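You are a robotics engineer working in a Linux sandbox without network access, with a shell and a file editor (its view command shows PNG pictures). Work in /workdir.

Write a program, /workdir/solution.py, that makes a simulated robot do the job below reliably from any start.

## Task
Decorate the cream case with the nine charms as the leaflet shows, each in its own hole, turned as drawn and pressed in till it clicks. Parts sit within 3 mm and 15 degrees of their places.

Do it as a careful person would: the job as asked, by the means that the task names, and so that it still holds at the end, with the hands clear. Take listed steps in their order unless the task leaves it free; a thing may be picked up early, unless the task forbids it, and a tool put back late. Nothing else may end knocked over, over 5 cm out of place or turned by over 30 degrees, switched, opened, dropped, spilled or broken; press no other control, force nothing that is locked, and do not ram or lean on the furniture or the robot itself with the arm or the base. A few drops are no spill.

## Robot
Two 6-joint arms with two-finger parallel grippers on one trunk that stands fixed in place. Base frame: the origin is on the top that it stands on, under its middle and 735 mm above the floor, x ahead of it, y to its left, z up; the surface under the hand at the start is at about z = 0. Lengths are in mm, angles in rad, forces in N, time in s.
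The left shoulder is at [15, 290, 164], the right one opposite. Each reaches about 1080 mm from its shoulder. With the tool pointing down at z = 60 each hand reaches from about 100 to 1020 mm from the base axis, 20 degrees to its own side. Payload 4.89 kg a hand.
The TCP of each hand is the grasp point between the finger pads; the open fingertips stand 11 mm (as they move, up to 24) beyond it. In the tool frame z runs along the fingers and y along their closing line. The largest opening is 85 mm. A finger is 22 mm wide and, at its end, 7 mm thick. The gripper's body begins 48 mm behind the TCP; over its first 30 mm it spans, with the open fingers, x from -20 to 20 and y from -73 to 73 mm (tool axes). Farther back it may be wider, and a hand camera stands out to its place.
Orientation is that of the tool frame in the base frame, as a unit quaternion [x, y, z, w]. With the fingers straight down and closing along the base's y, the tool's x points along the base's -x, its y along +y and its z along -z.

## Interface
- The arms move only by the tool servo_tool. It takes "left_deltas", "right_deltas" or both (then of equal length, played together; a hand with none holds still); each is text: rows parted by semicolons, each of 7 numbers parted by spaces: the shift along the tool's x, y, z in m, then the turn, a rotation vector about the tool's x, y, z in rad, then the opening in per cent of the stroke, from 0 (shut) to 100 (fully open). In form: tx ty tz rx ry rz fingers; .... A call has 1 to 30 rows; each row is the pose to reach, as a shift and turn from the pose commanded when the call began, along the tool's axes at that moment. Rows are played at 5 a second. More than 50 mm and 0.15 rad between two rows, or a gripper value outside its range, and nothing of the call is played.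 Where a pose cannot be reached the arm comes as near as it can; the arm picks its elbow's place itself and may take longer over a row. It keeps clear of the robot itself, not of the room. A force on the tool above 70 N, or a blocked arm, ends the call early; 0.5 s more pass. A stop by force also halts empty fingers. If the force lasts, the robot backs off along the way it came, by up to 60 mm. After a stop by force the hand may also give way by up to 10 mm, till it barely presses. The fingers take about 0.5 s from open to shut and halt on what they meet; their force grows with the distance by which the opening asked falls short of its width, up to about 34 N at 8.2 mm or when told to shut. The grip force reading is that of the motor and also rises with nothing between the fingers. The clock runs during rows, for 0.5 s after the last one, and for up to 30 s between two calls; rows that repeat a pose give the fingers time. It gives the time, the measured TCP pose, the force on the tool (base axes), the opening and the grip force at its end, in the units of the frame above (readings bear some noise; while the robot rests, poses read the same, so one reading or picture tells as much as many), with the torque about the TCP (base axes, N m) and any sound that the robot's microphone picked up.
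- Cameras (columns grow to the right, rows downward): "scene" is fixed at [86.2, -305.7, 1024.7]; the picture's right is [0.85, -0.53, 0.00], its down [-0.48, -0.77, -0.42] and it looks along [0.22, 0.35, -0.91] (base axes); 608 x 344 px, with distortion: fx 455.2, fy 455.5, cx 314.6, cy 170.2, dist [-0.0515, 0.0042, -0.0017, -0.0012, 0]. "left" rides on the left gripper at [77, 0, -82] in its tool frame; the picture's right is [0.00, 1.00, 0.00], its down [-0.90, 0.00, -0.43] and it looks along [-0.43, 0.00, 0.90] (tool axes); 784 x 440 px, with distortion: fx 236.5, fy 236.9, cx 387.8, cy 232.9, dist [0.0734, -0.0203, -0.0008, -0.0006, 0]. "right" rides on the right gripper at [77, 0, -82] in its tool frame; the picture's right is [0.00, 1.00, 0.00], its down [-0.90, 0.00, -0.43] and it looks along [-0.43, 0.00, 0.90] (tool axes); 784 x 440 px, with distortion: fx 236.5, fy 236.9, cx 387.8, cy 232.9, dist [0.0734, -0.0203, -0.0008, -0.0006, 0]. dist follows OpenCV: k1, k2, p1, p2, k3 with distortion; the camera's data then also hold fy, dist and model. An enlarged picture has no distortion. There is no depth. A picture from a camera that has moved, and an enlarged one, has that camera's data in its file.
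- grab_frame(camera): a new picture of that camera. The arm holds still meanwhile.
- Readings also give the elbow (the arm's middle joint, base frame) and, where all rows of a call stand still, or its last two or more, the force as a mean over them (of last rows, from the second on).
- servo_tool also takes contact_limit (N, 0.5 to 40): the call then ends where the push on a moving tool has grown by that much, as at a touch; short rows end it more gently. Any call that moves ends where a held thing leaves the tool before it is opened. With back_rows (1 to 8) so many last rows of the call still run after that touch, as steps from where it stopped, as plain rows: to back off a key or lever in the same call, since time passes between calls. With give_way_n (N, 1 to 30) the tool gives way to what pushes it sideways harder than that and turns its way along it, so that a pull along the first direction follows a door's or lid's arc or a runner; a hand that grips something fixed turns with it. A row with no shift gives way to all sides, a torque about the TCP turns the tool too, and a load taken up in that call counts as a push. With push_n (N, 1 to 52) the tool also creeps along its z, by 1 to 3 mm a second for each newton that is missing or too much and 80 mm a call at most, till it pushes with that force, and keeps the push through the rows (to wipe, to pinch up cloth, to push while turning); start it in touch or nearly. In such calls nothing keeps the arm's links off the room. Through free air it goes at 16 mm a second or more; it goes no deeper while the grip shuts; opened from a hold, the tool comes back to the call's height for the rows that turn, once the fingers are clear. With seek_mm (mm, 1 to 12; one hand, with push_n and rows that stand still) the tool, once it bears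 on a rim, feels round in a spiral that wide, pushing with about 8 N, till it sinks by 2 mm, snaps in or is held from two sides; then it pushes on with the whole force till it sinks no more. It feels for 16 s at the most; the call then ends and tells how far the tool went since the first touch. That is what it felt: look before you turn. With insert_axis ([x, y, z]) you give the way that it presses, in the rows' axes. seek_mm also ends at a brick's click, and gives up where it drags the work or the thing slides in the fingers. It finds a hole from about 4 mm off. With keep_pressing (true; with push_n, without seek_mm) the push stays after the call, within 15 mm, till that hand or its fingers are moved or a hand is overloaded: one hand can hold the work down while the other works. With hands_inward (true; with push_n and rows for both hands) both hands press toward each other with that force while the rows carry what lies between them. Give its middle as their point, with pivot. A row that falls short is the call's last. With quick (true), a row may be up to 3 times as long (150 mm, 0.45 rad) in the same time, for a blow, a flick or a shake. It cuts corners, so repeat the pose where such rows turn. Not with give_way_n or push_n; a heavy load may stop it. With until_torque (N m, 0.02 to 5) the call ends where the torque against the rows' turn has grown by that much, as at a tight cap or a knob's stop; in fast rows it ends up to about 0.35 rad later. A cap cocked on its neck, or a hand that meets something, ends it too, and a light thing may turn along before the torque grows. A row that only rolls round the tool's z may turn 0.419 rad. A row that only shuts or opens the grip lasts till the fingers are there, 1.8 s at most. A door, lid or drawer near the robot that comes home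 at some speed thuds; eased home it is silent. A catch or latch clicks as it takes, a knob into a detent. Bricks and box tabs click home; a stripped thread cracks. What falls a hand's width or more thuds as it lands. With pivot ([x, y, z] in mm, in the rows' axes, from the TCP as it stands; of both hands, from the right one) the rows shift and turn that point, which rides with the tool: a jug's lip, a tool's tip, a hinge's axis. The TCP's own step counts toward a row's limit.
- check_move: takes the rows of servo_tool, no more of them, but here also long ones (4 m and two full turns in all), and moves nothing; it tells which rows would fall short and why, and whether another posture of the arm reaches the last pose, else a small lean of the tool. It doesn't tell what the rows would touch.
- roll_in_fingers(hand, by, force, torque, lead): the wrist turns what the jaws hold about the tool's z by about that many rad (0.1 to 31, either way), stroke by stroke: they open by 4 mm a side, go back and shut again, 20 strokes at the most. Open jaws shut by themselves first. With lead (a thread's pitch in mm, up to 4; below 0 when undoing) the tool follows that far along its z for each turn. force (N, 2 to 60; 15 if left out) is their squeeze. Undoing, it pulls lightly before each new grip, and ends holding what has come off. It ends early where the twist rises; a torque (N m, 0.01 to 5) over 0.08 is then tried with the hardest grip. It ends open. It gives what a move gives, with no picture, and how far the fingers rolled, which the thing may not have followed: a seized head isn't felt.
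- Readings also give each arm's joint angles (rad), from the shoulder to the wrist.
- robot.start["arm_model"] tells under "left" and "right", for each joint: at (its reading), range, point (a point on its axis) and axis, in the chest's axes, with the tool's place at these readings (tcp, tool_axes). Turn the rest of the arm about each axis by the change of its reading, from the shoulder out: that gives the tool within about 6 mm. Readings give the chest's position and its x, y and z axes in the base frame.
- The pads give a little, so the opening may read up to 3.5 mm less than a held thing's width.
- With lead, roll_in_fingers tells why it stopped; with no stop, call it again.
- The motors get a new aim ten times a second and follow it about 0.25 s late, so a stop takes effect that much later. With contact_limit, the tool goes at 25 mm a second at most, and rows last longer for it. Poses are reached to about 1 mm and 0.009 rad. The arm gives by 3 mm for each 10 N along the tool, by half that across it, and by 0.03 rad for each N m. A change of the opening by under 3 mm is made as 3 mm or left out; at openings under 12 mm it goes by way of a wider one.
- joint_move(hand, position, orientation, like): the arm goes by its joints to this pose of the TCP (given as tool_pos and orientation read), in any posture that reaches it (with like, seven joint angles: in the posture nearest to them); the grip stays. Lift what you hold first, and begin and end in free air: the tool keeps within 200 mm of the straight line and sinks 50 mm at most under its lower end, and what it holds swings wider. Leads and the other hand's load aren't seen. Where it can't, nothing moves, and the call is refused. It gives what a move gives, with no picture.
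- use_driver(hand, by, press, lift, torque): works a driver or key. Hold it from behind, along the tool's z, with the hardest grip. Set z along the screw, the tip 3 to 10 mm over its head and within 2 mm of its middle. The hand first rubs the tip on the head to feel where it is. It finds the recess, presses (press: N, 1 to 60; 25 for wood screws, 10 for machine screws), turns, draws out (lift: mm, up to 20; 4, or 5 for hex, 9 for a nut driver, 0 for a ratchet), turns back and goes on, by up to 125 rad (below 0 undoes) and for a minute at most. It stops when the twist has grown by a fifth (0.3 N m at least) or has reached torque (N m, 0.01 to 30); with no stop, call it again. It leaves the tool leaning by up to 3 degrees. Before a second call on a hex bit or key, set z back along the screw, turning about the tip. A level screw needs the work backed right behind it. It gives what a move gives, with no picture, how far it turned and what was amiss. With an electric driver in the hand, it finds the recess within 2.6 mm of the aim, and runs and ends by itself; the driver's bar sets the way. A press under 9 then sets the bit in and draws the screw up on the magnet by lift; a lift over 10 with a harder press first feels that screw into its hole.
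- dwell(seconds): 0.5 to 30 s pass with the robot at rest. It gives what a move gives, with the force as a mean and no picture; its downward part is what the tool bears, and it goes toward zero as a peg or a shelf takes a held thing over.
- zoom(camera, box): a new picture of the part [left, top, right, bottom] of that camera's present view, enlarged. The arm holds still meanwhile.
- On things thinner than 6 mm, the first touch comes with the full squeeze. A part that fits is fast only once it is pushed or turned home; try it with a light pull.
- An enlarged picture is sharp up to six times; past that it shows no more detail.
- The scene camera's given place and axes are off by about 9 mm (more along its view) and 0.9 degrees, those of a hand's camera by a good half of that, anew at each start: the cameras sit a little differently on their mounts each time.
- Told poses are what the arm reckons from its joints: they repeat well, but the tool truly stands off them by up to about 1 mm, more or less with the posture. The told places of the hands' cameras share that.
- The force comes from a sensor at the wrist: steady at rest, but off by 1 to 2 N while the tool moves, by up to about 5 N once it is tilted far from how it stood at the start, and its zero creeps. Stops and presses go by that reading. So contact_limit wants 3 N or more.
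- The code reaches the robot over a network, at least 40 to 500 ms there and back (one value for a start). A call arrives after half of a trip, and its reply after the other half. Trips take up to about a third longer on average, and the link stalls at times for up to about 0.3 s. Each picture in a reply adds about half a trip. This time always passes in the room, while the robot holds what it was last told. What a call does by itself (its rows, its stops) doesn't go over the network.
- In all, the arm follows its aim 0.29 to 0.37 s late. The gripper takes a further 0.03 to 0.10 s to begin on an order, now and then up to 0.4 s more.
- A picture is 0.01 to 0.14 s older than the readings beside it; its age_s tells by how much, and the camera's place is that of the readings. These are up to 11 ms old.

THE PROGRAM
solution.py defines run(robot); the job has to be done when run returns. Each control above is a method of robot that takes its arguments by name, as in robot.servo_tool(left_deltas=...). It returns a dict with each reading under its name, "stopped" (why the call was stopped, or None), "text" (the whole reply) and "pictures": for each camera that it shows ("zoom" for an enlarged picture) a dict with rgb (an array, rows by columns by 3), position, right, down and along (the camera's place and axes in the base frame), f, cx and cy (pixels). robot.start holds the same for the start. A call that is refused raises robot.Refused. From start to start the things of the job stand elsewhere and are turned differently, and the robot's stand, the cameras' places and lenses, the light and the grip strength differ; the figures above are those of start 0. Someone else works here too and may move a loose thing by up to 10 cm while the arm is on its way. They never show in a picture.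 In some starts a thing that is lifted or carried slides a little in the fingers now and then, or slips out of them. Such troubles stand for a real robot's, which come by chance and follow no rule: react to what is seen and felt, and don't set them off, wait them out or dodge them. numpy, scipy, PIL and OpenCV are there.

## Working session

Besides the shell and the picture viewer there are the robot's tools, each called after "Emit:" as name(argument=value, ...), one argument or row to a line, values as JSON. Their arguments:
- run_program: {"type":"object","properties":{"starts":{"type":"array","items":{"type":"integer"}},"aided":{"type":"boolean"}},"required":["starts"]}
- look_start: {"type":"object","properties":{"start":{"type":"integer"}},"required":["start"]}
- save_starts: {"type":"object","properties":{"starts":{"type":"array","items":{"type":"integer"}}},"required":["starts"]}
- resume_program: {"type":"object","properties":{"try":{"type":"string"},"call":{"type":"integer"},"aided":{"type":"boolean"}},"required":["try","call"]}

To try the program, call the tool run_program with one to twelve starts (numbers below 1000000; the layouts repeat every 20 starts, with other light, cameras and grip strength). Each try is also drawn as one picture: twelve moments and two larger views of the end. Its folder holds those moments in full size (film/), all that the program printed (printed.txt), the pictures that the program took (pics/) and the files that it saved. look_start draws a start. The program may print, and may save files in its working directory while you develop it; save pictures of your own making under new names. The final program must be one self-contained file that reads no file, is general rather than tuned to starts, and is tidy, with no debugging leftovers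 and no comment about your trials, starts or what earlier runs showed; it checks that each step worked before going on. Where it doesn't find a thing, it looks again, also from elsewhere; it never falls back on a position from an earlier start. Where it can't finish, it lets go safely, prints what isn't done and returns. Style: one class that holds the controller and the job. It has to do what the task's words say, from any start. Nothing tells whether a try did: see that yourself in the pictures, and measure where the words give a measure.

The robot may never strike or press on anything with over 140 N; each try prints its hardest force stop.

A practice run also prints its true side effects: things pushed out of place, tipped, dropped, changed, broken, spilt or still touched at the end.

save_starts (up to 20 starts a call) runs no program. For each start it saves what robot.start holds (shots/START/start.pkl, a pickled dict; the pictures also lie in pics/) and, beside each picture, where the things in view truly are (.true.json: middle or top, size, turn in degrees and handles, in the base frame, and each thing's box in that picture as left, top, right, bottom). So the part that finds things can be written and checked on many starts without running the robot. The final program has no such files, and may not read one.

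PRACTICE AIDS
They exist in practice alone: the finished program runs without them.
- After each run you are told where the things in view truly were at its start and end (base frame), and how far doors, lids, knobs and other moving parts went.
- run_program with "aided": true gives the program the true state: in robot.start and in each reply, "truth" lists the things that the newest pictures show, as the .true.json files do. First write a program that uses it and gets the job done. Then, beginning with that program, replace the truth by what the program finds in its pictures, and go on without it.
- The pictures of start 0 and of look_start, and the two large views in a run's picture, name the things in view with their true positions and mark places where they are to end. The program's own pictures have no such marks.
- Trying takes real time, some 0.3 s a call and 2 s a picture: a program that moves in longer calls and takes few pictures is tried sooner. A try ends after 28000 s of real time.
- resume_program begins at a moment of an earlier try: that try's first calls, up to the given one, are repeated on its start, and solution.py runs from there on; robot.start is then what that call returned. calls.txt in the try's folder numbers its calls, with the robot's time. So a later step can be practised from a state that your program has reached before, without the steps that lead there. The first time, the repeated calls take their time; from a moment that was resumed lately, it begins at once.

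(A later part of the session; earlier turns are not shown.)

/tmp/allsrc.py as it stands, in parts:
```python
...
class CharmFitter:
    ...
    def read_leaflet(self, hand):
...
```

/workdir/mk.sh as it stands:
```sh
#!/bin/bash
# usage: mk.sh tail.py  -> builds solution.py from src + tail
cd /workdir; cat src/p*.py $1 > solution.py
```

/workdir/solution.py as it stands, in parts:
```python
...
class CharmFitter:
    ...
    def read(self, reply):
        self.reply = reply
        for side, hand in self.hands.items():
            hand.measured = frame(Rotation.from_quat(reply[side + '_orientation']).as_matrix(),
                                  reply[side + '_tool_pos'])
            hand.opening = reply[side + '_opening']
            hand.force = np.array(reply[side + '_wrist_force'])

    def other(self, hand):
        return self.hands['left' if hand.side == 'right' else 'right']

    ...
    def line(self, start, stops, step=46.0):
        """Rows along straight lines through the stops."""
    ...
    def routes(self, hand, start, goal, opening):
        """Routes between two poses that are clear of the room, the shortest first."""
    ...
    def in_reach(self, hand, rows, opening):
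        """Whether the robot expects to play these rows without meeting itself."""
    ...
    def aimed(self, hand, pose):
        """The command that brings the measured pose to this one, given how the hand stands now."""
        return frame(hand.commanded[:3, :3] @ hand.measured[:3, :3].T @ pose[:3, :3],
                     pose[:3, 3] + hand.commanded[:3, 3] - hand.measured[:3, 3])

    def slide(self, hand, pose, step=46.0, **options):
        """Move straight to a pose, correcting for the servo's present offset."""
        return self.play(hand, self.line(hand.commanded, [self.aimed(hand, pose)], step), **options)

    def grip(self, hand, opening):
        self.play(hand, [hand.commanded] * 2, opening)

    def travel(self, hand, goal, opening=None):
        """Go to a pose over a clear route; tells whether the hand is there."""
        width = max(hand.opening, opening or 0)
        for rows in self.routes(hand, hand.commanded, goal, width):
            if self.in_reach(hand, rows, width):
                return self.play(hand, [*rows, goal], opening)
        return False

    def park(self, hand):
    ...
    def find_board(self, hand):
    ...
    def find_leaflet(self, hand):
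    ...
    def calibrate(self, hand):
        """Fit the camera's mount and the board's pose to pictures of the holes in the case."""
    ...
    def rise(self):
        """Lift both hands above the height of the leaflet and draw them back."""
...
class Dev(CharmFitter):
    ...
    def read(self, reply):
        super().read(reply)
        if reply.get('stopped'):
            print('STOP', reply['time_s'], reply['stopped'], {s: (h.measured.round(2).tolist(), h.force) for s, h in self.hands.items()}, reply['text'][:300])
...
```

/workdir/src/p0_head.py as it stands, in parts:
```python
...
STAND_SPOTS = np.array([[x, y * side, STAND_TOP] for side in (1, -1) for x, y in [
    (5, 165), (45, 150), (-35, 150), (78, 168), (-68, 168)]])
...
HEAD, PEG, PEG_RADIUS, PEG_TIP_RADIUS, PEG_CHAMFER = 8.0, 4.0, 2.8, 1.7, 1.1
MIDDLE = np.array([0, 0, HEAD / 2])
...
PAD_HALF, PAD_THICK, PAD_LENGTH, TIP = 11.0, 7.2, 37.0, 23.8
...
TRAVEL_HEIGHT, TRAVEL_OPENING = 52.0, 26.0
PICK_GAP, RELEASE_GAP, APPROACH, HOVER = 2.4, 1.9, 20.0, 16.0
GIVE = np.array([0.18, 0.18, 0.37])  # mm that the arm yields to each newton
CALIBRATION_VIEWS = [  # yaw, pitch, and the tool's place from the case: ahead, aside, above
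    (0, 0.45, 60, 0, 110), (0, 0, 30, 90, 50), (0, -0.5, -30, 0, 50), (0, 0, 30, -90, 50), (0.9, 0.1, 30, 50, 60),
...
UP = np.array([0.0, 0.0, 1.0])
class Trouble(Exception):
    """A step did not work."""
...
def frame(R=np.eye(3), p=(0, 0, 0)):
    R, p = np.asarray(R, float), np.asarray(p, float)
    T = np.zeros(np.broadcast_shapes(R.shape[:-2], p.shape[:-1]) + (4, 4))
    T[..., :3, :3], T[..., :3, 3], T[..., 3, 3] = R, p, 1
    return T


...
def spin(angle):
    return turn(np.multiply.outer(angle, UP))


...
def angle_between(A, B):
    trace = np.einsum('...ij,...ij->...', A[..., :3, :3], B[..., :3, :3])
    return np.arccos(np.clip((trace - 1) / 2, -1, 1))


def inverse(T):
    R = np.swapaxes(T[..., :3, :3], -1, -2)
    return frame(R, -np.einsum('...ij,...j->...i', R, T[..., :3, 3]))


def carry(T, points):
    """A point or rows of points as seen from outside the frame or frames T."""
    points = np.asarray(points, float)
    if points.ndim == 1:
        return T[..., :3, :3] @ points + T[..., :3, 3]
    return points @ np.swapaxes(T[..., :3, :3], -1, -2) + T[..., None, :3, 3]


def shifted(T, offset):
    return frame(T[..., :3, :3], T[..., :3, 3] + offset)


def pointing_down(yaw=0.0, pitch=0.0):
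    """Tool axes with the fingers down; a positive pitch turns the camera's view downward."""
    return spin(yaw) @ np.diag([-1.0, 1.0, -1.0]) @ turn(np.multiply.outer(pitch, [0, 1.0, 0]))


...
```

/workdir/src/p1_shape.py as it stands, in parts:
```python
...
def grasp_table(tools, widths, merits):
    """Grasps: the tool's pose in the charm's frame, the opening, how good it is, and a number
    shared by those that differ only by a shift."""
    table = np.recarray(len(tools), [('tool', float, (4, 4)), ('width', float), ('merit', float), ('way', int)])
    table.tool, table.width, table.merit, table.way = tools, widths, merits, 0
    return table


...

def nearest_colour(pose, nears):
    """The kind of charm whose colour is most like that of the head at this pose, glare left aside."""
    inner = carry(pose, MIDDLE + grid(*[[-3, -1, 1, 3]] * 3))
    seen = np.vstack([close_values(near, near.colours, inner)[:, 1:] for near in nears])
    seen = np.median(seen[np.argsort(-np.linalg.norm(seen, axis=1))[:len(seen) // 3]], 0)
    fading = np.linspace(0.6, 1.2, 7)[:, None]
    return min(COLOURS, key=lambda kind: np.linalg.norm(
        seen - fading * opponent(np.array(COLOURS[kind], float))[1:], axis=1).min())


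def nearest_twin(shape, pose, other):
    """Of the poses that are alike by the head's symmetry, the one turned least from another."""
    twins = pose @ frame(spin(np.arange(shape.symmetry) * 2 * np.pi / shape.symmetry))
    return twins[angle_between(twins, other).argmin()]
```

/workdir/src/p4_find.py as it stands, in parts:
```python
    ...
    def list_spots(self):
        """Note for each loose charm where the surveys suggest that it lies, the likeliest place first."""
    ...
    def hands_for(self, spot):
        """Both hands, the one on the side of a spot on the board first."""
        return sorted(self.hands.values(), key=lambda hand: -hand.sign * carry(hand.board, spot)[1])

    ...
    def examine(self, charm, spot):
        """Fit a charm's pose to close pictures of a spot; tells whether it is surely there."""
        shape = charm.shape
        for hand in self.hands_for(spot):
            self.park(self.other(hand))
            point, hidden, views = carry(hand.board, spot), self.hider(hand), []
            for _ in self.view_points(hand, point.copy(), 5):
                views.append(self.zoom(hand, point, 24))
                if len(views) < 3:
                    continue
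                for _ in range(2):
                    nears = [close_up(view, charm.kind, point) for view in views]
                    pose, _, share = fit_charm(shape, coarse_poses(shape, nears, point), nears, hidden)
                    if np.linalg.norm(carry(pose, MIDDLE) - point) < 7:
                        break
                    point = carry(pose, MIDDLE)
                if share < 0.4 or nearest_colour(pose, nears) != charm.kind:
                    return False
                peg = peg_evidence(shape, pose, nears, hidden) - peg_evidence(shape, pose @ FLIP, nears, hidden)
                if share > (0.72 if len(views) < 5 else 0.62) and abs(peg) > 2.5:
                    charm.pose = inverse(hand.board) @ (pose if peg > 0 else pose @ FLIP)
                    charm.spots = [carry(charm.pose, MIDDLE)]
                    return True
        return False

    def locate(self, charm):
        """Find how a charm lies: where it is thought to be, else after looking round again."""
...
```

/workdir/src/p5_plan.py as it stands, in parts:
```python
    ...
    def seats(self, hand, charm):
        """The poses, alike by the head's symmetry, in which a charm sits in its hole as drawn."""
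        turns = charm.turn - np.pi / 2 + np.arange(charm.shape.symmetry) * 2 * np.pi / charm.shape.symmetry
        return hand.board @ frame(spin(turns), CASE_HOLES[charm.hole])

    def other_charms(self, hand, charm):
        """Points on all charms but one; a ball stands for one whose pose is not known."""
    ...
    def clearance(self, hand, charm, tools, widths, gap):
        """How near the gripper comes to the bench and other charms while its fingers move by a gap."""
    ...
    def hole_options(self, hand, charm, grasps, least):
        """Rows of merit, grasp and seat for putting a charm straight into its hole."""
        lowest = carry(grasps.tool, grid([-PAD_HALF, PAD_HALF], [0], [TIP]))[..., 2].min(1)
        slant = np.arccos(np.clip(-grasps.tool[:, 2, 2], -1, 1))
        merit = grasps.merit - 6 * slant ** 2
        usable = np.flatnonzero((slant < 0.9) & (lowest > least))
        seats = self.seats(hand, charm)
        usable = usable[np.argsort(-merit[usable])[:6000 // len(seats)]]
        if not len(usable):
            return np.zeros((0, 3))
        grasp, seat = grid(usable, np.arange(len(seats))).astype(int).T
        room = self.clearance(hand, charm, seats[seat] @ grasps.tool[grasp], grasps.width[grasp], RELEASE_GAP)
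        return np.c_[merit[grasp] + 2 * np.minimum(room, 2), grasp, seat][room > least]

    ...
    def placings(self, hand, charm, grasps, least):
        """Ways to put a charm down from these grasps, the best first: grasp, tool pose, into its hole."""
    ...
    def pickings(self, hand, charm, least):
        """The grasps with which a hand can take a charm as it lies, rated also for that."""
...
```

```bash
cd /workdir && python - <<'E'
s=open('/workdir/src/p1_shape.py').read()
old=s[s.index("def nearest_colour"):s.index("def nearest_twin")]
open('/workdir/src/p1_shape.py','w').write(s.replace(old,''))
s=open('/workdir/src/p4_find.py').read()
s=s.replace("if share < 0.4 or nearest_colour(pose, nears) != charm.kind:","if share < 0.4:").replace("else 0.62)","else 0.68)")
open('/workdir/src/p4_find.py','w').write(s)
s=open('/workdir/src/p5_plan.py').read()
s=s.replace("""        room = self.clearance(hand, charm, seats[seat] @ grasps.tool[grasp], grasps.width[grasp], RELEASE_GAP)
        return np.c_[merit[grasp] + 2 * np.minimum(room, 2), grasp, seat][room > least]""","""        tools = seats[seat] @ grasps.tool[grasp]
        room = self.clearance(hand, charm, tools, grasps.width[grasp], RELEASE_GAP)
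        merit = merit[grasp] + 2 * np.minimum(room, 2) - 0.1 * angle_between(tools, hand.commanded)
        return np.c_[merit, grasp, seat][room > least]""")
open('/workdir/src/p5_plan.py','w').write(s)
E
cat > src/p6_job.py <<'E'

    # ---------------------------------------------------------------- handling

    @staticmethod
    def holds(hand):
        return hand.asked == 0 and hand.opening > 5

    def set_opening(self, hand, opening):
        """Small changes of the opening are not exact, so go by way of a wider one."""
        if abs(hand.opening - opening) < 4:
            self.grip(hand, opening + 9)
        self.grip(hand, opening)

    def lift(self, hand, height):
        return self.play(hand, self.line(hand.commanded, [shifted(hand.commanded, height * UP)], 10))

    def approach(self, charm):
        """Bring a hand over a charm for the best grasp that leads on: gives the hand and the grasp."""
        for least in CLEARANCES:
            for hand in self.hands_for(charm.spots[0]):
                grasps, failures = self.pickings(hand, charm, least), 0
                for grasp, target, _ in self.placings(hand, charm, grasps, least) if len(grasps) else ():
                    self.park(self.other(hand))
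                    tool = hand.board @ charm.pose @ grasp.tool
                    above, over = tool @ frame(p=-APPROACH * UP), shifted(target, HOVER * UP)
                    onward = next(self.routes(hand, shifted(tool, APPROACH * UP), over, grasp.width), None)
                    if (onward is not None and self.travel(hand, above, TRAVEL_OPENING)
                            and self.in_reach(hand, np.array([tool, *onward, target]), grasp.width)):
                        return hand, grasp
                    failures += 1
                    if failures > 8:
                        break
        raise Trouble('no grasp of it is in reach')

    def take(self, hand, charm, grasp):
        """Grip a charm from above it and lift it; gives the grasp as it should now be."""
        self.set_opening(hand, grasp.width + 2 * PICK_GAP)
        expected = hand.board @ charm.pose
        pose = self.glance(hand, charm, expected, LYING)
        if pose is None or np.linalg.norm(carry(pose, MIDDLE) - carry(expected, MIDDLE)) > 2.5:
            raise Trouble('it has moved')
        tool = shifted(expected @ grasp.tool, carry(pose, MIDDLE) - carry(expected, MIDDLE))
        self.slide(hand, tool @ frame(p=-12 * UP))
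        if not self.slide(hand, tool, 4, contact_limit=6) and np.linalg.norm((hand.measured - tool)[:3, 3]) > 1.5:
            self.play(hand, [hand.commanded @ frame(p=-APPROACH * UP)])
            raise Trouble('the fingers met something on their way to it')
        self.grip(hand, 0)
        held = grasp_table((inverse(pose) @ hand.measured)[None], hand.opening, grasp.merit)
        charm.pose = None
        if abs(hand.opening - grasp.width) > 3:
            self.grip(hand, grasp.width + 2 * PICK_GAP)
            raise Trouble('the fingers did not close on it as they should')
        self.lift(hand, APPROACH)
        return held

    def look_in_hand(self, hand, charm, held):
        """The grasp as a picture shows it now."""
        if not self.holds(hand):
            raise Trouble('it slipped out of the fingers')
        inside = inverse(held.tool[0])
        across = carry(inside, charm.shape.points)[:, 1]
        pose = self.glance(hand, charm, hand.measured @ shifted(inside, [0, -(across.max() + across.min()) / 2, 0]), HELD)
        if pose is None:
            raise Trouble('it is not to be seen between the fingers')
        return grasp_table((inverse(pose) @ hand.measured)[None], hand.opening, 0)

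    def bring(self, hand, charm, held):
        """Carry a charm over its hole, else over a stand: the tool pose that puts it there,
        whether that is the hole, and whether the hand was there already."""
        for least in CLEARANCES:
            for _, tool, final in self.placings(hand, charm, held, least):
                over = shifted(tool, HOVER * UP)
                there = np.linalg.norm((over - hand.measured)[:3, 3]) < 7 and angle_between(over, hand.measured) < 0.2
                if self.slide(hand, over) if there else self.travel(hand, over):
                    return tool, final, there
                if not self.holds(hand):
                    raise Trouble('it slipped out of the fingers')
        raise Trouble('there is no way to put it down as it is held')

    def push_home(self, hand, tool):
        """Push straight down on a tool pose until the peg clicks, then unload; tells whether it did."""
        axes, clicked = tool[:3, :3], False
        for force in (20, 32):
            pressed = shifted(tool, -force * axes @ (GIVE * axes[2]))
            self.play(hand, self.line(hand.commanded, [pressed], 2), pressing=True)
            clicked = 'snap' in self.heard
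            if clicked:
                break
        self.play(hand, [shifted(tool, (hand.measured[2, 3] - tool[2, 3] + 0.3) * UP)], pressing=True)
        return clicked

    def insert(self, hand, tool):
        """Lower the held charm's peg into its hole and press; tells whether it went in and clicked."""
        self.slide(hand, shifted(tool, (PEG + 2.5) * UP), 5, contact_limit=6)
        aim = self.aimed(hand, tool)
        self.play(hand, self.line(hand.commanded, [shifted(aim, -UP)], 1.5), pressing=True, contact_limit=8)
        if hand.measured[2, 3] - tool[2, 3] > 2.3:
            return False, False
        return True, self.push_home(hand, aim)

    def release(self, hand, gap):
        self.grip(hand, hand.opening + 2 * gap)
        self.lift(hand, HOVER + 6)

    def lay_down(self, hand, charm, tool):
        self.slide(hand, shifted(tool, 4 * UP), 6, contact_limit=4)
        self.slide(hand, shifted(tool, -0.5 * UP), 1.5, contact_limit=3)
        charm.spots = [carry(inverse(hand.board) @ hand.measured, TIP * UP) + [0, 0, 4]]
        charm.layings += 1
        self.release(hand, PICK_GAP + 1)

    def is_seated(self, hand, charm):
        """Whether a new picture shows a charm in its hole and turned as drawn."""
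        seat = self.seats(hand, charm)[0]
        pose = self.glance(hand, charm, seat, HELD)
        return (pose is not None and angle_between(pose, seat) < 0.17
                and np.linalg.norm(carry(pose, MIDDLE) - carry(seat, MIDDLE)) < 2)

    def move(self, charm):
        """Take a charm and press it into its hole, or lay it down so that it can be taken better."""
        hand, grasp = self.approach(charm)
        held = self.take(hand, charm, grasp)
        for _ in range(8):
            held = self.look_in_hand(hand, charm, held)
            tool, final, there = self.bring(hand, charm, held)
            if not final:
                return self.lay_down(hand, charm, tool)
            if there:
                entered, clicked = self.insert(hand, tool)
                if entered:
                    charm.pose = inverse(hand.board) @ self.seats(hand, charm)[0]
                    charm.spots = [carry(charm.pose, MIDDLE)]
                    self.release(hand, RELEASE_GAP)
                    charm.done = self.is_seated(hand, charm) and clicked
                    return
                self.slide(hand, shifted(tool, HOVER * UP))
        raise Trouble('its peg does not find the hole')

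    def put_aside(self, hand, charm):
        """Lay a held charm on a stand by touch alone, however it sits in the fingers."""
        self.lift(hand, APPROACH)
        spots = carry(hand.board, STAND_SPOTS)
        spots = spots[cKDTree(self.other_charms(hand, charm)).query(spots)[0] > 30]
        for spot in sorted(spots, key=lambda p: -hand.sign * p[1]):
            if self.holds(hand) and self.travel(hand, frame(pointing_down(), spot + (TIP + 24) * UP)):
                self.slide(hand, frame(pointing_down(), spot + (TIP + 0.5) * UP), 2, contact_limit=3)
                charm.spots = [carry(inverse(hand.board), spot) + [0, 0, 7]]
                return self.release(hand, PICK_GAP + 1)

    # ---------------------------------------------------------------- the job

    def prepare(self):
        left, right = self.hands['left'], self.hands['right']
        self.rise()
        self.park(right)
        self.find_board(left)
        self.find_leaflet(left)
        self.calibrate(left)
        self.find_leaflet(left)
        self.read_leaflet(left)
        self.survey(left)
        self.calibrate(right)
        self.survey(right)
        self.list_spots()

    def attempt(self, charm):
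        try:
            self.locate(charm)
            self.move(charm)
        except Trouble as trouble:
            charm.trouble = str(trouble)
            for hand in self.hands.values():
                if self.holds(hand):
                    self.put_aside(hand, charm)
        charm.tries += 1

    def decorate(self):
        for charm in sorted(self.charms.values(), key=lambda each: (each.hole // 3, -each.hole)):
            while not charm.done and charm.tries < 8:
                self.attempt(charm)

    def work(self):
        self.prepare()
        self.decorate()
        for hand in self.hands.values():
            self.park(hand)
E
python - <<'E'
s=open('/workdir/src/p0_head.py').read()
s=s.replace("CALIBRATION_VIEWS = [","CLEARANCES = (0.8, 0.2)\nLYING, HELD = (0.25, 90), (0.2, 3)  # how firmly a fit keeps to the expected place and turn\nCALIBRATION_VIEWS = [")
open('/workdir/src/p0_head.py','w').write(s)
E
cat > dev_job.py <<'E'

import pickle, time, traceback
def _err(shape, pose, t):
    lo, hi = shape.outline.min(0), shape.outline.max(0); best = None
    for k in range(shape.symmetry):
        Q = pose @ frame(spin(k * 2 * np.pi / shape.symmetry)); c = carry(Q, [*((lo + hi) / 2), 2.0])
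        dy = (np.degrees(np.arctan2(Q[1, 0], Q[0, 0])) - t['yaw'] + 180) % 360 - 180
        e = np.linalg.norm(c - t['centre']) + abs(dy) / 20
        if best is None or e < best[0]: best = (e, c - t['centre'], np.degrees(np.arccos(np.clip(Q[2, 2], -1, 1))) - t.get('tilt', 0), dy)
    return f'err {best[1].round(1)} tilt {best[2]:.1f} yaw {best[3]:.1f}'
class Spy:
    def __init__(self, robot): self._r = robot; self.n = 0; self.T = {}; self.t = 0
    def __getattr__(self, k):
        f = getattr(self._r, k)
        if k in ('start', 'Refused'): return f
        def call(**a):
            self.n += 1; r = f(**a); self.t = r.get('time_s', self.t)
            for t in r.get('truth') or []: self.T[t['name']] = t
            return r
        return call
class Dev(CharmFitter):
    def log(self, *a): print(f'[{self.robot.n} {self.robot.t:.0f}s]', *a)
    def err(self, charm, pose):
        for name, t in self.robot.T.items():
            if name.endswith(charm.kind + ' charm'): return _err(charm.shape, pose, t)
        return ''
    def play(self, hand, rows, *a, **k):
        ok = super().play(hand, rows, *a, **k)
        if not ok or self.heard or k.get('pressing'):
            self.log('   play', ok, k, 'to go', (np.array(rows)[-1, :3, 3] - hand.measured[:3, 3]).round(1), 'F', hand.force, 'op', hand.opening, self.heard, self.reply['stopped'] or '')
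        return ok
    def examine(self, charm, spot):
        ok = super().examine(charm, spot); h = self.hands_for(spot)[0]
        self.log(' examine', charm.kind, np.round(spot), ok, *([f'tilt {np.degrees(np.arccos(charm.pose[2,2])):.0f}', self.err(charm, h.board @ charm.pose)] if ok else []))
        return ok
    def survey(self, hand):
        super().survey(hand); self.log(' survey', hand.side, len(hand.views))
    def zoom(self, hand, p, r):
        self.view = super().zoom(hand, p, r); return self.view
    def glance(self, hand, charm, expected, stiffness):
        pose = super().glance(hand, charm, expected, stiffness)
        d = dict(vars(self.view)); d['rgb'] = self.view.rgb.round().astype(np.uint8)
        self.G.append(dict(n=self.robot.n, kind=charm.kind, view=d, expected=expected, pose=pose, stiffness=stiffness, board=hand.board, holds=self.holds(hand),
                           truth=[t for n, t in self.robot.T.items() if n.endswith(charm.kind + ' charm')]))
        if pose is None: self.log('  glance NONE; expected', self.err(charm, expected))
        else: self.log('  glance', 'held' if self.holds(hand) else 'free', 'shift', ((carry(pose, MIDDLE) - carry(expected, MIDDLE)) @ hand.measured[:3, :3]).round(1), f'turn {np.degrees(angle_between(pose, expected)):.1f}', self.err(charm, pose))
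        return pose
    def approach(self, charm):
        hand, g = super().approach(charm); tool = hand.board @ charm.pose @ g.tool
        base = charm.shape.grasps.merit[np.abs(charm.shape.grasps.tool - g.tool).sum((1, 2)).argmin()]
        self.log(' approach', hand.side, f'w {g.width:.1f} grip {base:.1f} lean {np.degrees(np.arccos(-tool[2,2])):.0f} slant {np.degrees(np.arccos(-g.tool[2,2])):.0f} room {self.clearance(hand, charm, tool[None], np.array([g.width]), PICK_GAP)[0]:.1f}')
        return hand, g
    def take(self, hand, charm, grasp):
        r = super().take(hand, charm, grasp); self.log('  took', hand.opening); return r
    def bring(self, hand, charm, held):
        r = super().bring(hand, charm, held); self.log('  bring', 'hole' if r[1] else 'stand', r[2]); return r
    def insert(self, hand, tool):
        r = super().insert(hand, tool); self.log('  insert', r, (hand.measured - tool)[:3, 3].round(1)); return r
    def attempt(self, charm):
        charm.trouble = ''; self.log('ATTEMPT', charm.kind, charm.tries); super().attempt(charm)
        self.log('RESULT', charm.kind, charm.done, charm.trouble)
def run(robot):
    import sys; sys.stdout = open('log.txt', 'w', buffering=1); np.set_printoptions(suppress=True)
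    c = Dev(Spy(robot)); c.G = []
    try: c.work()
    except Exception: traceback.print_exc(file=sys.stdout)
    finally:
        c.log('END', 'done', sum(ch.done for ch in c.charms.values()), 'tries', sum(ch.tries for ch in c.charms.values()), 'cpu', round(time.process_time()))
        pickle.dump(c.G, open('glances.pkl', 'wb'))
E
./mk.sh dev_job.py && python -c "import ast;ast.parse(open('solution.py').read())"
```

```text
(no output)
```

Emit:
run_program(
  starts=[0],
  aided=true,
)

```text
start 0: the program ran to its end; ended at 889 s after 828 calls; force stops 1, the hardest at 70 N; side effects: none; picture: runs/014_start0/film.png
truly, at the start (base frame, mm): red heart charm middle [269.0, -221.0, 12.0], turned 148.0 degrees; yellow star charm middle [282.0, 242.0, 12.0], turned 9.0 degrees; pink flower charm middle [209.0, 171.0, 12.0], turned -147.0 degrees; green clover charm middle [403.0, 223.0, 14.0], turned 154.0 degrees; blue raindrop charm middle [336.0, -214.0, 12.0], turned 176.0 degrees; purple diamond charm middle [413.0, 261.0, 12.0], turned -107.0 degrees; black arrow charm middle [451.0, -161.0, 14.0], turned 54.0 degrees; orange sun charm middle [240.0, 264.0, 12.0], turned 103.0 degrees; teal hexagon charm middle [215.0, -19.0, 12.0], turned 46.0 degrees; charm case leaflet middle [642.0, -65.0, 133.0], turned -84.0 degrees; cream charm case middle [340.0, 5.0, 25.0], turned -90.0 degrees; charm stand middle [345.0, 163.0, 12.0], turned -90.0 degrees; steel case form middle [340.0, 5.0, 17.0], turned -90.0 degrees; charm case board middle [340.0, 5.0, 3.0], turned -90.0 degrees; charm stand middle [345.0, -152.0, 12.0], turned -90.0 degrees
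truly, at the end (base frame, mm): red heart charm middle [373.0, 27.0, 34.0], turned -90.0 degrees; yellow star charm middle [373.0, -17.0, 34.0], turned 126.0 degrees; pink flower charm middle [354.0, 5.0, 34.0], turned -90.0 degrees; green clover charm middle [335.0, 27.0, 34.0], turned 0.0 degrees; blue raindrop charm middle [306.0, -145.0, 24.0], turned 30.0 degrees; purple diamond charm middle [316.0, 5.0, 34.0], turned -91.0 degrees; black arrow charm middle [298.0, 27.0, 34.0], turned -90.0 degrees; orange sun charm middle [297.0, -17.0, 34.0], turned 89.0 degrees; teal hexagon charm middle [280.0, 5.0, 34.0], turned 30.0 degrees; charm stand middle [345.0, 163.0, 12.0], turned -90.0 degrees; charm stand middle [345.0, -152.0, 12.0], turned -90.0 degrees
```

```bash
cd /workdir && cut -c1-190 runs/014_start0/log.txt
```

```text
[52 57s]  survey left 4
[90 94s]  survey right 4
[90 94s] ATTEMPT flower 0
[101 108s]  examine flower [-132.  166.   13.] True tilt 0 err [ 0.1 -0.1 -0.4] tilt 0.3 yaw 0.4
[104 113s]  approach left w 16.4 grip 5.0 lean 0 slant 0 room 6.1
[106 114s]   glance free shift [-0.1 -0.  -0. ] turn 0.4 err [ 0.1 -0.2 -0.4] tilt 0.3 yaw 0.2
[110 120s]   took 16.9
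[111 120s]   glance held shift [-0.2  0.  -0. ] turn 5.2 err [ 0.1  0.1 -0.5] tilt 0.9 yaw -0.3
[113 123s]   bring stand False
[117 128s] RESULT flower False 
[117 128s] ATTEMPT flower 1
[126 136s]  examine flower [ 79. 168.  27.] True tilt 0 err [ 0.4 -0.2 -0.1] tilt 0.1 yaw 0.1
[129 141s]  approach left w 16.3 grip 5.0 lean 0 slant 0 room 6.4
[131 142s]   glance free shift [-0.1 -0.1 -0. ] turn 0.3 err [ 0.3 -0.3 -0.1] tilt 0.4 yaw 0.1
[135 148s]   took 16.4
[136 148s]   glance held shift [-0.1  0.   0.2] turn 0.9 err [-0.1 -0.7  0.5] tilt 0.2 yaw 0.4
[138 151s]   bring hole False
[139 151s]   glance held shift [-0.1  0.   0.1] turn 3.4 err [ 0.7 -0.6 -0.3] tilt 2.4 yaw -0.4
[140 152s]   bring hole True
[142 156s]    play True {'pressing': True, 'contact_limit': 8} to go [-0.7  0.  -2.7] F [ 0.1 -0.3  5.4] op 16.4  
[143 157s]    play True {'pressing': True} to go [-0.6  0.1 -7.7] F [-2.9  2.4 18.6] op 16.4 heard: snap 
[144 158s]    play True {'pressing': True} to go [-0.1  0.  -0.1] F [ 0.9 -0.6 -0.6] op 16.4  
[144 158s]   insert (True, True) [ 0.1 -0.1  0.2]
[147 161s]   glance free shift [ 0.  -0.1  0.1] turn 1.0 err [-0.  -0.1 -0.2] tilt 1.0 yaw 0.2
[147 161s] RESULT flower True 
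[147 161s] ATTEMPT star 0
[156 170s]  examine star [-58. 234.  13.] True tilt 1 err [-0.  -0.1 -0.5] tilt 0.9 yaw -0.2
[159 176s]  approach left w 17.4 grip 5.0 lean 1 slant 0 room 5.8
[161 177s]   glance free shift [-0.1 -0.  -0. ] turn 0.4 err [ 0.  -0.2 -0.4] tilt 1.2 yaw -0.4
[165 183s]   took 18.5
[166 183s]   glance held shift [-1.  -0.  -0.7] turn 6.2 err [ 0.6 -0.7 -1. ] tilt 1.5 yaw -1.0
[168 186s]   bring stand False
[172 192s] RESULT star False 
[172 192s] ATTEMPT star 1
[181 198s]  examine star [ 78. 169.  27.] True tilt 0 err [ 0.6 -0.3 -0.1] tilt 0.3 yaw 0.2
[185 207s]  approach left w 17.4 grip 5.0 lean 0 slant 0 room 6.4
[188 209s]   glance free shift [-0.1  0.   0. ] turn 0.5 err [ 0.5 -0.3 -0.1] tilt 0.5 yaw -0.1
[192 215s]   took 17.9
[193 215s]   glance held shift [-0.2  0.  -0. ] turn 1.5 err [ 0.5 -0.1 -0.1] tilt 0.6 yaw -0.6
[203 221s]   bring hole False
[204 221s]   glance held shift [-0.1 -0.   0.1] turn 1.1 err [-0.1  0.2 -0.4] tilt -0.2 yaw -1.1
[205 223s]   bring hole True
[207 226s]    play True {'pressing': True, 'contact_limit': 8} to go [-0.5  0.3 -2.9] F [-0.3  0.   4.8] op 17.9  
[208 227s]    play True {'pressing': True} to go [-0.4  0.4 -8.2] F [-3.4  2.8 17.9] op 17.9 heard: snap 
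[209 228s]    play True {'pressing': True} to go [-0.2  0.3 -0.3] F [-0.2 -0.4 -0.6] op 17.9  
[209 228s]   insert (True, True) [0.1 0.2 0.8]
[212 231s]   glance free shift [0.  0.2 0. ] turn 1.9 err [-0.4 -0.7 -0.1] tilt 1.9 yaw 0.6
[212 231s] RESULT star True 
[212 231s] ATTEMPT heart 0
[223 244s]  examine heart [ -72. -228.   13.] True tilt 30 err [ 0.6 -0.4 -0.6] tilt -0.4 yaw -0.6
[234 252s]  approach right w 17.9 grip 2.8 lean 2 slant 30 room 3.7
[237 254s]   glance free shift [0.  0.2 0. ] turn 0.8 err [ 0.8 -0.6 -0.6] tilt -0.7 yaw -0.1
[241 260s]   took 17.7
[242 260s]   glance held shift [-0.4 -0.  -0.3] turn 3.6 err [-0.7 -0.1 -0.5] tilt -0.2 yaw -0.3
[245 267s]   bring stand False
[249 273s] RESULT heart False 
[249 273s] ATTEMPT heart 1
[258 281s]  examine heart [  13. -160.   31.] True tilt 30 err [ 0.  -0.4 -0.4] tilt -0.4 yaw 0.5
[261 286s]  approach right w 17.9 grip 1.8 lean 20 slant 10 room 2.8
[264 289s]   glance free shift [0.1 0.  0. ] turn 0.3 err [-0.1 -0.4 -0.4] tilt -0.6 yaw 0.6
[268 294s]   took 17.7
[269 294s]   glance held shift [ 0.3 -0.   0.2] turn 2.0 err [-0.6  0.2 -0.7] tilt -0.1 yaw 0.3
[271 298s]   bring hole False
[272 298s]   glance held shift [-0.   0.1  0. ] turn 0.3 err [ 0.5  0.4 -0.7] tilt -1.0 yaw -0.2
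[273 300s]   bring hole True
[275 303s]    play True {'pressing': True, 'contact_limit': 8} to go [-0.4 -0.  -2.5] F [-1.8 -0.7  4.2] op 17.7  
[276 304s]    play True {'pressing': True} to go [-0.1 -0.2 -7.4] F [-2.  -2.4 16.5] op 17.7 heard: snap 
[277 305s]    play True {'pressing': True} to go [-0.7  0.2  0.1] F [ 1.7  0.  -0.9] op 17.7  
[277 305s]   insert (True, True) [ 0.4  0.  -0.5]
[280 308s]   glance free shift [-0.1  0.2 -0. ] turn 0.1 err [-0.2  0.5 -0.5] tilt 0.1 yaw 0.1
[280 308s] RESULT heart True 
[280 308s] ATTEMPT diamond 0
[291 321s]  examine diamond [ 74. 258.  13.] True tilt 1 err [ 0.1  0.2 -0.2] tilt 1.1 yaw 0.2
[300 330s]  examine clover [ 62. 220.  13.] True tilt 42 err [ 0.6 -0.1 -0.1] tilt -1.0 yaw 0.5
[303 335s]  approach left w 12.0 grip 5.0 lean 1 slant 0 room 6.0
[305 336s]   glance free shift [-0.3 -0.2 -0.1] turn 0.5 err [ 0.1 -0.1 -0.1] tilt 1.5 yaw 0.5
[309 342s]   took 12.5
[310 342s]   glance held shift [-0.4 -0.1 -0.2] turn 1.1 err [ 0.5 -0.5 -0.3] tilt 1.8 yaw 1.5
[312 346s]   bring hole False
[313 346s]   glance held shift [-0.1 -0.   0. ] turn 0.4 err [ 0.9 -0.6 -0.2] tilt -1.7 yaw 1.1
[314 347s]   bring hole True
[316 350s]    play True {'pressing': True, 'contact_limit': 8} to go [-0.2  0.5 -2.9] F [0.  0.9 4.9] op 12.5  
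[317 352s]    play True {'pressing': True} to go [-0.2  0.3 -8. ] F [-3.3  3.7 19. ] op 12.5 heard: snap 
[318 353s]    play True {'pressing': True} to go [-0.2  0.3 -0.5] F [0.3 0.  0.4] op 12.5  
[318 353s]   insert (True, True) [ 0.4 -0.   0.4]
[321 356s]   glance free shift [-0.2  0.3 -0.1] turn 2.6 err [ 0.3  0.1 -0. ] tilt 2.3 yaw -0.3
[321 356s] RESULT diamond True 
[321 356s] ATTEMPT raindrop 0
[332 367s]  examine raindrop [  -6. -224.   13.] True tilt 90 err [0.1 0.3 0. ] tilt -0.4 yaw 0.5
[351 375s]  approach right w 17.4 grip 1.1 lean 2 slant 90 room 1.0
[354 378s]   glance free shift [-0.1 -0.1 -0. ] turn 0.4 err [0.1 0.3 0.1] tilt -0.1 yaw 0.3
[357 383s]    play False {} to go [ 0.1 -0.  -1.9] F [-0.9  0.1  1. ] op 14.8  stopped in row 1 (right hand): the force on the tool passed its limit at 70 N (the readings are from after the 
[358 384s]   took 18.5
[359 384s]   glance held shift [0.  0.3 0. ] turn 8.7 err [-0.4  0.5 -0.8] tilt 3.1 yaw -1.4
[361 388s]   bring stand False
[363 391s]    play False {'contact_limit': 3} to go [-0.5  0.  -0.5] F [-0.3  0.3  1. ] op 18.5  stopped in row 4 (right hand): the force on the tool changed by as much as was asked; the com
[365 394s] RESULT raindrop False 
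[365 394s] ATTEMPT raindrop 1
[374 401s]  examine raindrop [  -3. -172.   25.] True tilt 90 err [ 0.3  0.3 -0.2] tilt 0.3 yaw -1.1
[387 410s]  approach right w 12.0 grip 3.0 lean 6 slant 90 room 3.0
[389 412s]   glance free shift [-0.4 -0.  -0.2] turn 0.4 err [ 0.4 -0.1 -0.1] tilt -0.1 yaw -0.0
[393 417s]   took 12.0
[394 417s]   glance held shift [-0.3  0.1 -0.2] turn 4.2 err [ 0.8 -0.2 -1.9] tilt -1.1 yaw 0.1
[396 422s]   bring stand False
[398 425s]    play False {'contact_limit': 3} to go [ 0.5 -0.1 -0.1] F [-0.7  0.5 -0.1] op 12.0  stopped in row 4 (right hand): the force on the tool changed by as much as was asked; the com
[400 428s] RESULT raindrop False 
[400 428s] ATTEMPT raindrop 2
[409 434s]  examine raindrop [  46. -149.   25.] True tilt 90 err [ 0.   0.6 -0.3] tilt 0.3 yaw -0.5
[412 438s]  approach right w 12.0 grip 3.3 lean 1 slant 90 room 2.4
[414 440s]   glance free shift [ 0.1 -0.1  0.1] turn 0.6 err [-0.   0.5 -0.5] tilt -0.3 yaw 0.5
[418 445s]   took 11.7
[419 445s]   glance held shift [-0.2  0.1 -0.1] turn 1.1 err [-0.3  0.4 -0.6] tilt -0.6 yaw 1.3
[421 448s]   bring stand False
[425 454s] RESULT raindrop False 
[425 454s] ATTEMPT raindrop 3
[434 461s]  examine raindrop [   6. -164.   25.] True tilt 91 err [ 0.  -0.1 -0.3] tilt 0.5 yaw -1.5
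[438 469s]  approach right w 12.0 grip 3.3 lean 1 slant 90 room 2.4
[440 471s]   glance free shift [0.2 0.1 0.1] turn 0.6 err [ 0.2 -0.2 -0.4] tilt 0.0 yaw -0.2
[444 477s]   took 11.7
[445 477s]   glance held shift [ 0.  -0.5 -0. ] turn 3.9 err [ 0.1  0.  -0.3] tilt 1.7 yaw -6.7
[448 484s]   bring stand False
[450 487s]    play False {'contact_limit': 3} to go [ 0.2 -0.1  0.3] F [-0.2  0.   1.1] op 11.7  stopped in row 4 (right hand): the force on the tool changed by as much as was asked; the com
[452 489s] RESULT raindrop False 
[452 489s] ATTEMPT raindrop 4
[461 496s]  examine raindrop [ -69. -169.   24.] True tilt 90 err [ 0.1 -0.5 -0.3] tilt 0.5 yaw -0.9
[464 500s]  approach right w 12.0 grip 3.3 lean 1 slant 90 room 2.4
[466 502s]   glance free shift [0.  0.2 0. ] turn 0.5 err [ 0.1 -0.4 -0.4] tilt 0.0 yaw 0.2
[470 507s]   took 11.7
[471 507s]   glance held shift [ 0.  -0.1 -0. ] turn 2.3 err [-0.1  0.1 -1.4] tilt -0.2 yaw -0.3
[472 509s]   bring stand True
[476 514s] RESULT raindrop False 
[476 514s] ATTEMPT raindrop 5
[485 521s]  examine raindrop [ -69. -169.   24.] True tilt 90 err [0.6 0.1 0. ] tilt -0.1 yaw 1.0
[488 525s]  approach right w 12.0 grip 3.3 lean 2 slant 90 room 2.5
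[490 526s]   glance free shift [0.4 0.2 0.3] turn 0.7 err [ 0.1  0.1 -0.3] tilt -0.8 yaw 2.3
[494 532s]   took 11.7
[495 532s]   glance held shift [ 0.  -0.3 -0. ] turn 4.3 err [-0.5 -0.3 -0.1] tilt 1.6 yaw -6.7
[497 536s]   bring stand False
[499 539s]    play False {'contact_limit': 3} to go [ 0.   0.3 -0.5] F [-0.8 -0.1  0.5] op 11.7  stopped in row 4 (right hand): the force on the tool changed by as much as was asked; the com
[501 542s] RESULT raindrop False 
[501 542s] ATTEMPT raindrop 6
[510 549s]  examine raindrop [ -68. -168.   24.] True tilt 89 err [ 0.1 -0.3 -0.4] tilt -0.6 yaw 0.1
[561 562s]  approach right w 12.0 grip 2.6 lean 30 slant 90 room 2.3
[563 564s]   glance free shift [0.1 0.2 0.1] turn 1.0 err [-0.1 -0.4 -0.4] tilt -1.0 yaw 1.8
[567 569s]   took 11.7
[568 569s]   glance held shift [-0.6 -0.2 -0.4] turn 19.9 err [ 0.1  0.4 -1.1] tilt 3.0 yaw -2.8
[570 573s]   bring stand False
[574 579s] RESULT raindrop False 
[574 579s] ATTEMPT raindrop 7
[583 586s]  examine raindrop [  -2. -170.   29.] False
[595 598s]  survey right 4
[609 610s]  survey left 4
[620 624s]  examine raindrop [  36. -146.   25.] True tilt 90 err [ 0.3 -0.2 -0.2] tilt -0.1 yaw -0.1
[623 629s]  approach right w 12.0 grip 3.3 lean 1 slant 90 room 2.7
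[625 631s]   glance free shift [-0.1  0.2  0. ] turn 0.8 err [ 0.3  0.  -0.2] tilt -0.6 yaw -0.6
[629 636s]   took 11.7
[630 636s]   glance held shift [-0.1 -0.4 -0.1] turn 4.2 err [ 0.1 -0.3  0.1] tilt 2.8 yaw 2.3
[632 639s]   bring stand False
[634 642s]    play False {'contact_limit': 3} to go [-0.5  0.5 -0.8] F [-0.3  0.2  0.8] op 11.7  stopped in row 3 (right hand): the force on the tool changed by as much as was asked; the com
[636 645s] RESULT raindrop False 
[636 645s] ATTEMPT clover 0
[647 656s]  examine clover [ 64. 220.  13.] True tilt 44 err [-0.3 -0.1  0.1] tilt 0.6 yaw 0.7
[651 665s]  approach left w 18.1 grip 3.6 lean 44 slant 0 room 2.1
[654 668s]   glance free shift [-0.4 -0.  -0.1] turn 0.2 err [-0.3  0.3 -0.1] tilt 0.8 yaw 0.7
[658 673s]   took 18.5
[659 673s]   glance held shift [-0.2  0.2 -0. ] turn 9.0 err [ 0.   0.7 -0.6] tilt -1.8 yaw -0.4
[661 679s]    play False {} to go [ -9.3 -19.   -8.4] F [ 0.6 -1.2  0.1] op 18.5  
[663 681s]   bring stand False
[665 684s]    play False {'contact_limit': 3} to go [ 0.2 -0.1 -0.8] F [ 0.6 -0.9  0.8] op 18.5  stopped in row 4 (left hand): the force on the tool changed by as much as was asked; the comm
[667 687s] RESULT clover False 
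[667 687s] ATTEMPT clover 1
[676 694s]  examine clover [ 71. 172.  29.] True tilt 1 err [ 0.1 -0.4 -0.2] tilt 0.7 yaw 0.1
[684 711s]  approach left w 15.6 grip 5.0 lean 1 slant 0 room 6.1
[686 712s]   glance free shift [-0.2 -0.2  0.1] turn 0.3 err [ 0.1 -0.6 -0.3] tilt 0.6 yaw 0.0
[690 718s]   took 15.6
[691 718s]   glance held shift [-0.1  0.1  0. ] turn 0.8 err [ 0.7 -0.6  0.5] tilt -0.8 yaw -0.2
[693 721s]   bring hole False
[694 721s]   glance held shift [-0.   0.1  0.1] turn 2.1 err [ 0.1 -0.6  0.2] tilt 1.1 yaw 0.3
[695 723s]   bring hole True
[697 726s]    play False {'pressing': True, 'contact_limit': 8} to go [-0.4  0.2 -2.7] F [ 0.3 -0.8  1.8] op 15.6  stopped in row 6 (left hand): the force on the tool changed by as much as w
[698 728s]    play True {'pressing': True} to go [-0.2  0.  -7.6] F [-2.   1.4 21.3] op 15.6 heard: snap 
[699 729s]    play True {'pressing': True} to go [-0.  -0.2  0.2] F [ 2.4 -2.6  0.5] op 15.6  
[699 729s]   insert (True, True) [ 0.   0.2 -0.1]
[702 732s]   glance free shift [ 0.1 -0.1  0.2] turn 2.1 err [-0.   0.1 -0.2] tilt 2.0 yaw -0.3
[702 732s] RESULT clover True 
[702 732s] ATTEMPT hexagon 0
[713 745s]  examine hexagon [-126.  -26.   13.] True tilt 1 err [ 0.   0.1 -0.9] tilt 1.0 yaw 0.3
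[716 751s]  approach right w 15.3 grip 5.0 lean 1 slant 0 room 5.8
[718 752s]   glance free shift [-0.2  0.2 -0. ] turn 0.4 err [ 0.3  0.1 -0.9] tilt 1.0 yaw 0.3
[722 758s]   took 15.6
[723 758s]   glance held shift [-0.5  0.1 -0.3] turn 3.6 err [ 0.7  0.  -1.1] tilt 2.6 yaw 0.2
[725 760s]   bring hole False
[726 760s]   glance held shift [-0.1  0.1 -0. ] turn 0.6 err [ 0.3 -0.5 -0.8] tilt -2.1 yaw 0.5
[727 762s]   bring hole True
[729 765s]    play True {'pressing': True, 'contact_limit': 8} to go [-0.2 -0.3 -0.6] F [-0.9 -0.4  5.3] op 15.6  
[730 766s]    play True {'pressing': True} to go [-0.5 -0.7 -5.8] F [-5.9 -2.8 19.1] op 15.6 heard: snap 
[731 768s]    play True {'pressing': True} to go [-0.6 -0.5  0.3] F [-0.9 -0.7  4. ] op 15.6  
[731 768s]   insert (True, True) [ 0.3 -0.1 -0.7]
[734 770s]   glance free shift [0.1 0.2 0.1] turn 3.3 err [ 0.1  0.5 -0.6] tilt 3.3 yaw 0.4
[734 770s] RESULT hexagon True 
[734 770s] ATTEMPT sun 0
[745 782s]  examine sun [-102.  258.   13.] True tilt 1 err [ 0.2 -0.1 -0.6] tilt 1.2 yaw -0.1
[748 788s]  approach left w 17.4 grip 4.8 lean 1 slant 0 room 5.6
[751 791s]   glance free shift [-0.3  0.1 -0.1] turn 0.2 err [ 0.4 -0.3 -0.4] tilt 1.0 yaw -0.1
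[755 796s]   took 17.9
[756 796s]   glance held shift [-0.5  0.1 -0.3] turn 2.7 err [ 0.8 -0.4 -1.3] tilt 2.3 yaw 0.5
[758 800s]   bring hole False
[759 800s]   glance held shift [-0.   0.1  0. ] turn 1.4 err [-0.1 -1.2 -0.7] tilt -1.6 yaw 1.0
[760 802s]   bring hole True
[762 805s]    play True {'pressing': True, 'contact_limit': 8} to go [-0.   0.  -1.1] F [ 0.4 -0.9  3.6] op 17.9  
[763 806s]    play True {'pressing': True} to go [-0.   0.1 -6.4] F [-0.3  1.  15.4] op 17.9 heard: snap 
[764 807s]    play True {'pressing': True} to go [0.3 0.2 0.1] F [ 1.7 -2.1  0.9] op 17.9  
[764 807s]   insert (True, True) [-0.2 -0.4 -0.6]
[767 810s]   glance free shift [ 0.1 -0.1  0.1] turn 3.2 err [-0.1  0.1 -0.2] tilt 3.2 yaw 0.4
[767 810s] RESULT sun True 
[767 810s] ATTEMPT arrow 0
[778 823s]  examine arrow [ 114. -170.   13.] True tilt 50 err [ 0.1 -0.3 -1.4] tilt -1.2 yaw -1.0
[781 828s]  approach right w 18.3 grip 0.7 lean 22 slant 30 room 1.2
[784 831s]   glance free shift [-0.3  0.4 -0.1] turn 1.3 err [ 0.2  0.2 -1.2] tilt -0.1 yaw 0.2
[788 836s]   took 18.7
[789 836s]   glance held shift [-0.  -0.   0.1] turn 2.2 err [-0.2  0.3 -0.8] tilt 1.2 yaw 0.1
[791 840s]   bring stand False
[795 845s] RESULT arrow False 
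[795 845s] ATTEMPT arrow 1
[804 853s]  examine arrow [  80. -166.   33.] True tilt 1 err [-0.3 -0.  -0.6] tilt 1.2 yaw 0.1
[807 860s]  approach right w 17.8 grip 5.0 lean 1 slant 0 room 6.0
[810 863s]   glance free shift [ 0.2 -0.   0.1] turn 0.6 err [-0.4 -0.2 -0.7] tilt 0.8 yaw 0.3
[814 869s]   took 18.5
[815 869s]   glance held shift [-0.3 -0.1 -0.1] turn 0.4 err [ 0.5  0.2 -0.8] tilt -1.4 yaw 0.2
[817 874s]   bring hole False
[818 874s]   glance held shift [-0.1 -0.   0. ] turn 0.7 err [-0.1  0.1 -0.8] tilt -0.2 yaw -0.2
[819 876s]   bring hole True
[821 879s]    play False {'pressing': True, 'contact_limit': 8} to go [-0.3 -0.2 -1.5] F [-1.6  0.9  2.2] op 18.5  stopped in row 6 (right hand): the force on the tool changed by as much as 
[822 881s]    play True {'pressing': True} to go [-0.2  0.3 -6.5] F [-3.7 -2.8 19.2] op 18.5 heard: snap 
[823 882s]    play True {'pressing': True} to go [-0.4  0.2  0.3] F [0.  0.8 1.4] op 18.5  
[823 882s]   insert (True, True) [ 0.5 -0.1 -0.1]
[826 884s]   glance free shift [0.3 0.2 0.2] turn 3.9 err [-0.1  0.6 -0.7] tilt 3.9 yaw -0.3
[826 884s] RESULT arrow True 
[828 889s] END done 8 tries 21 cpu 89
```

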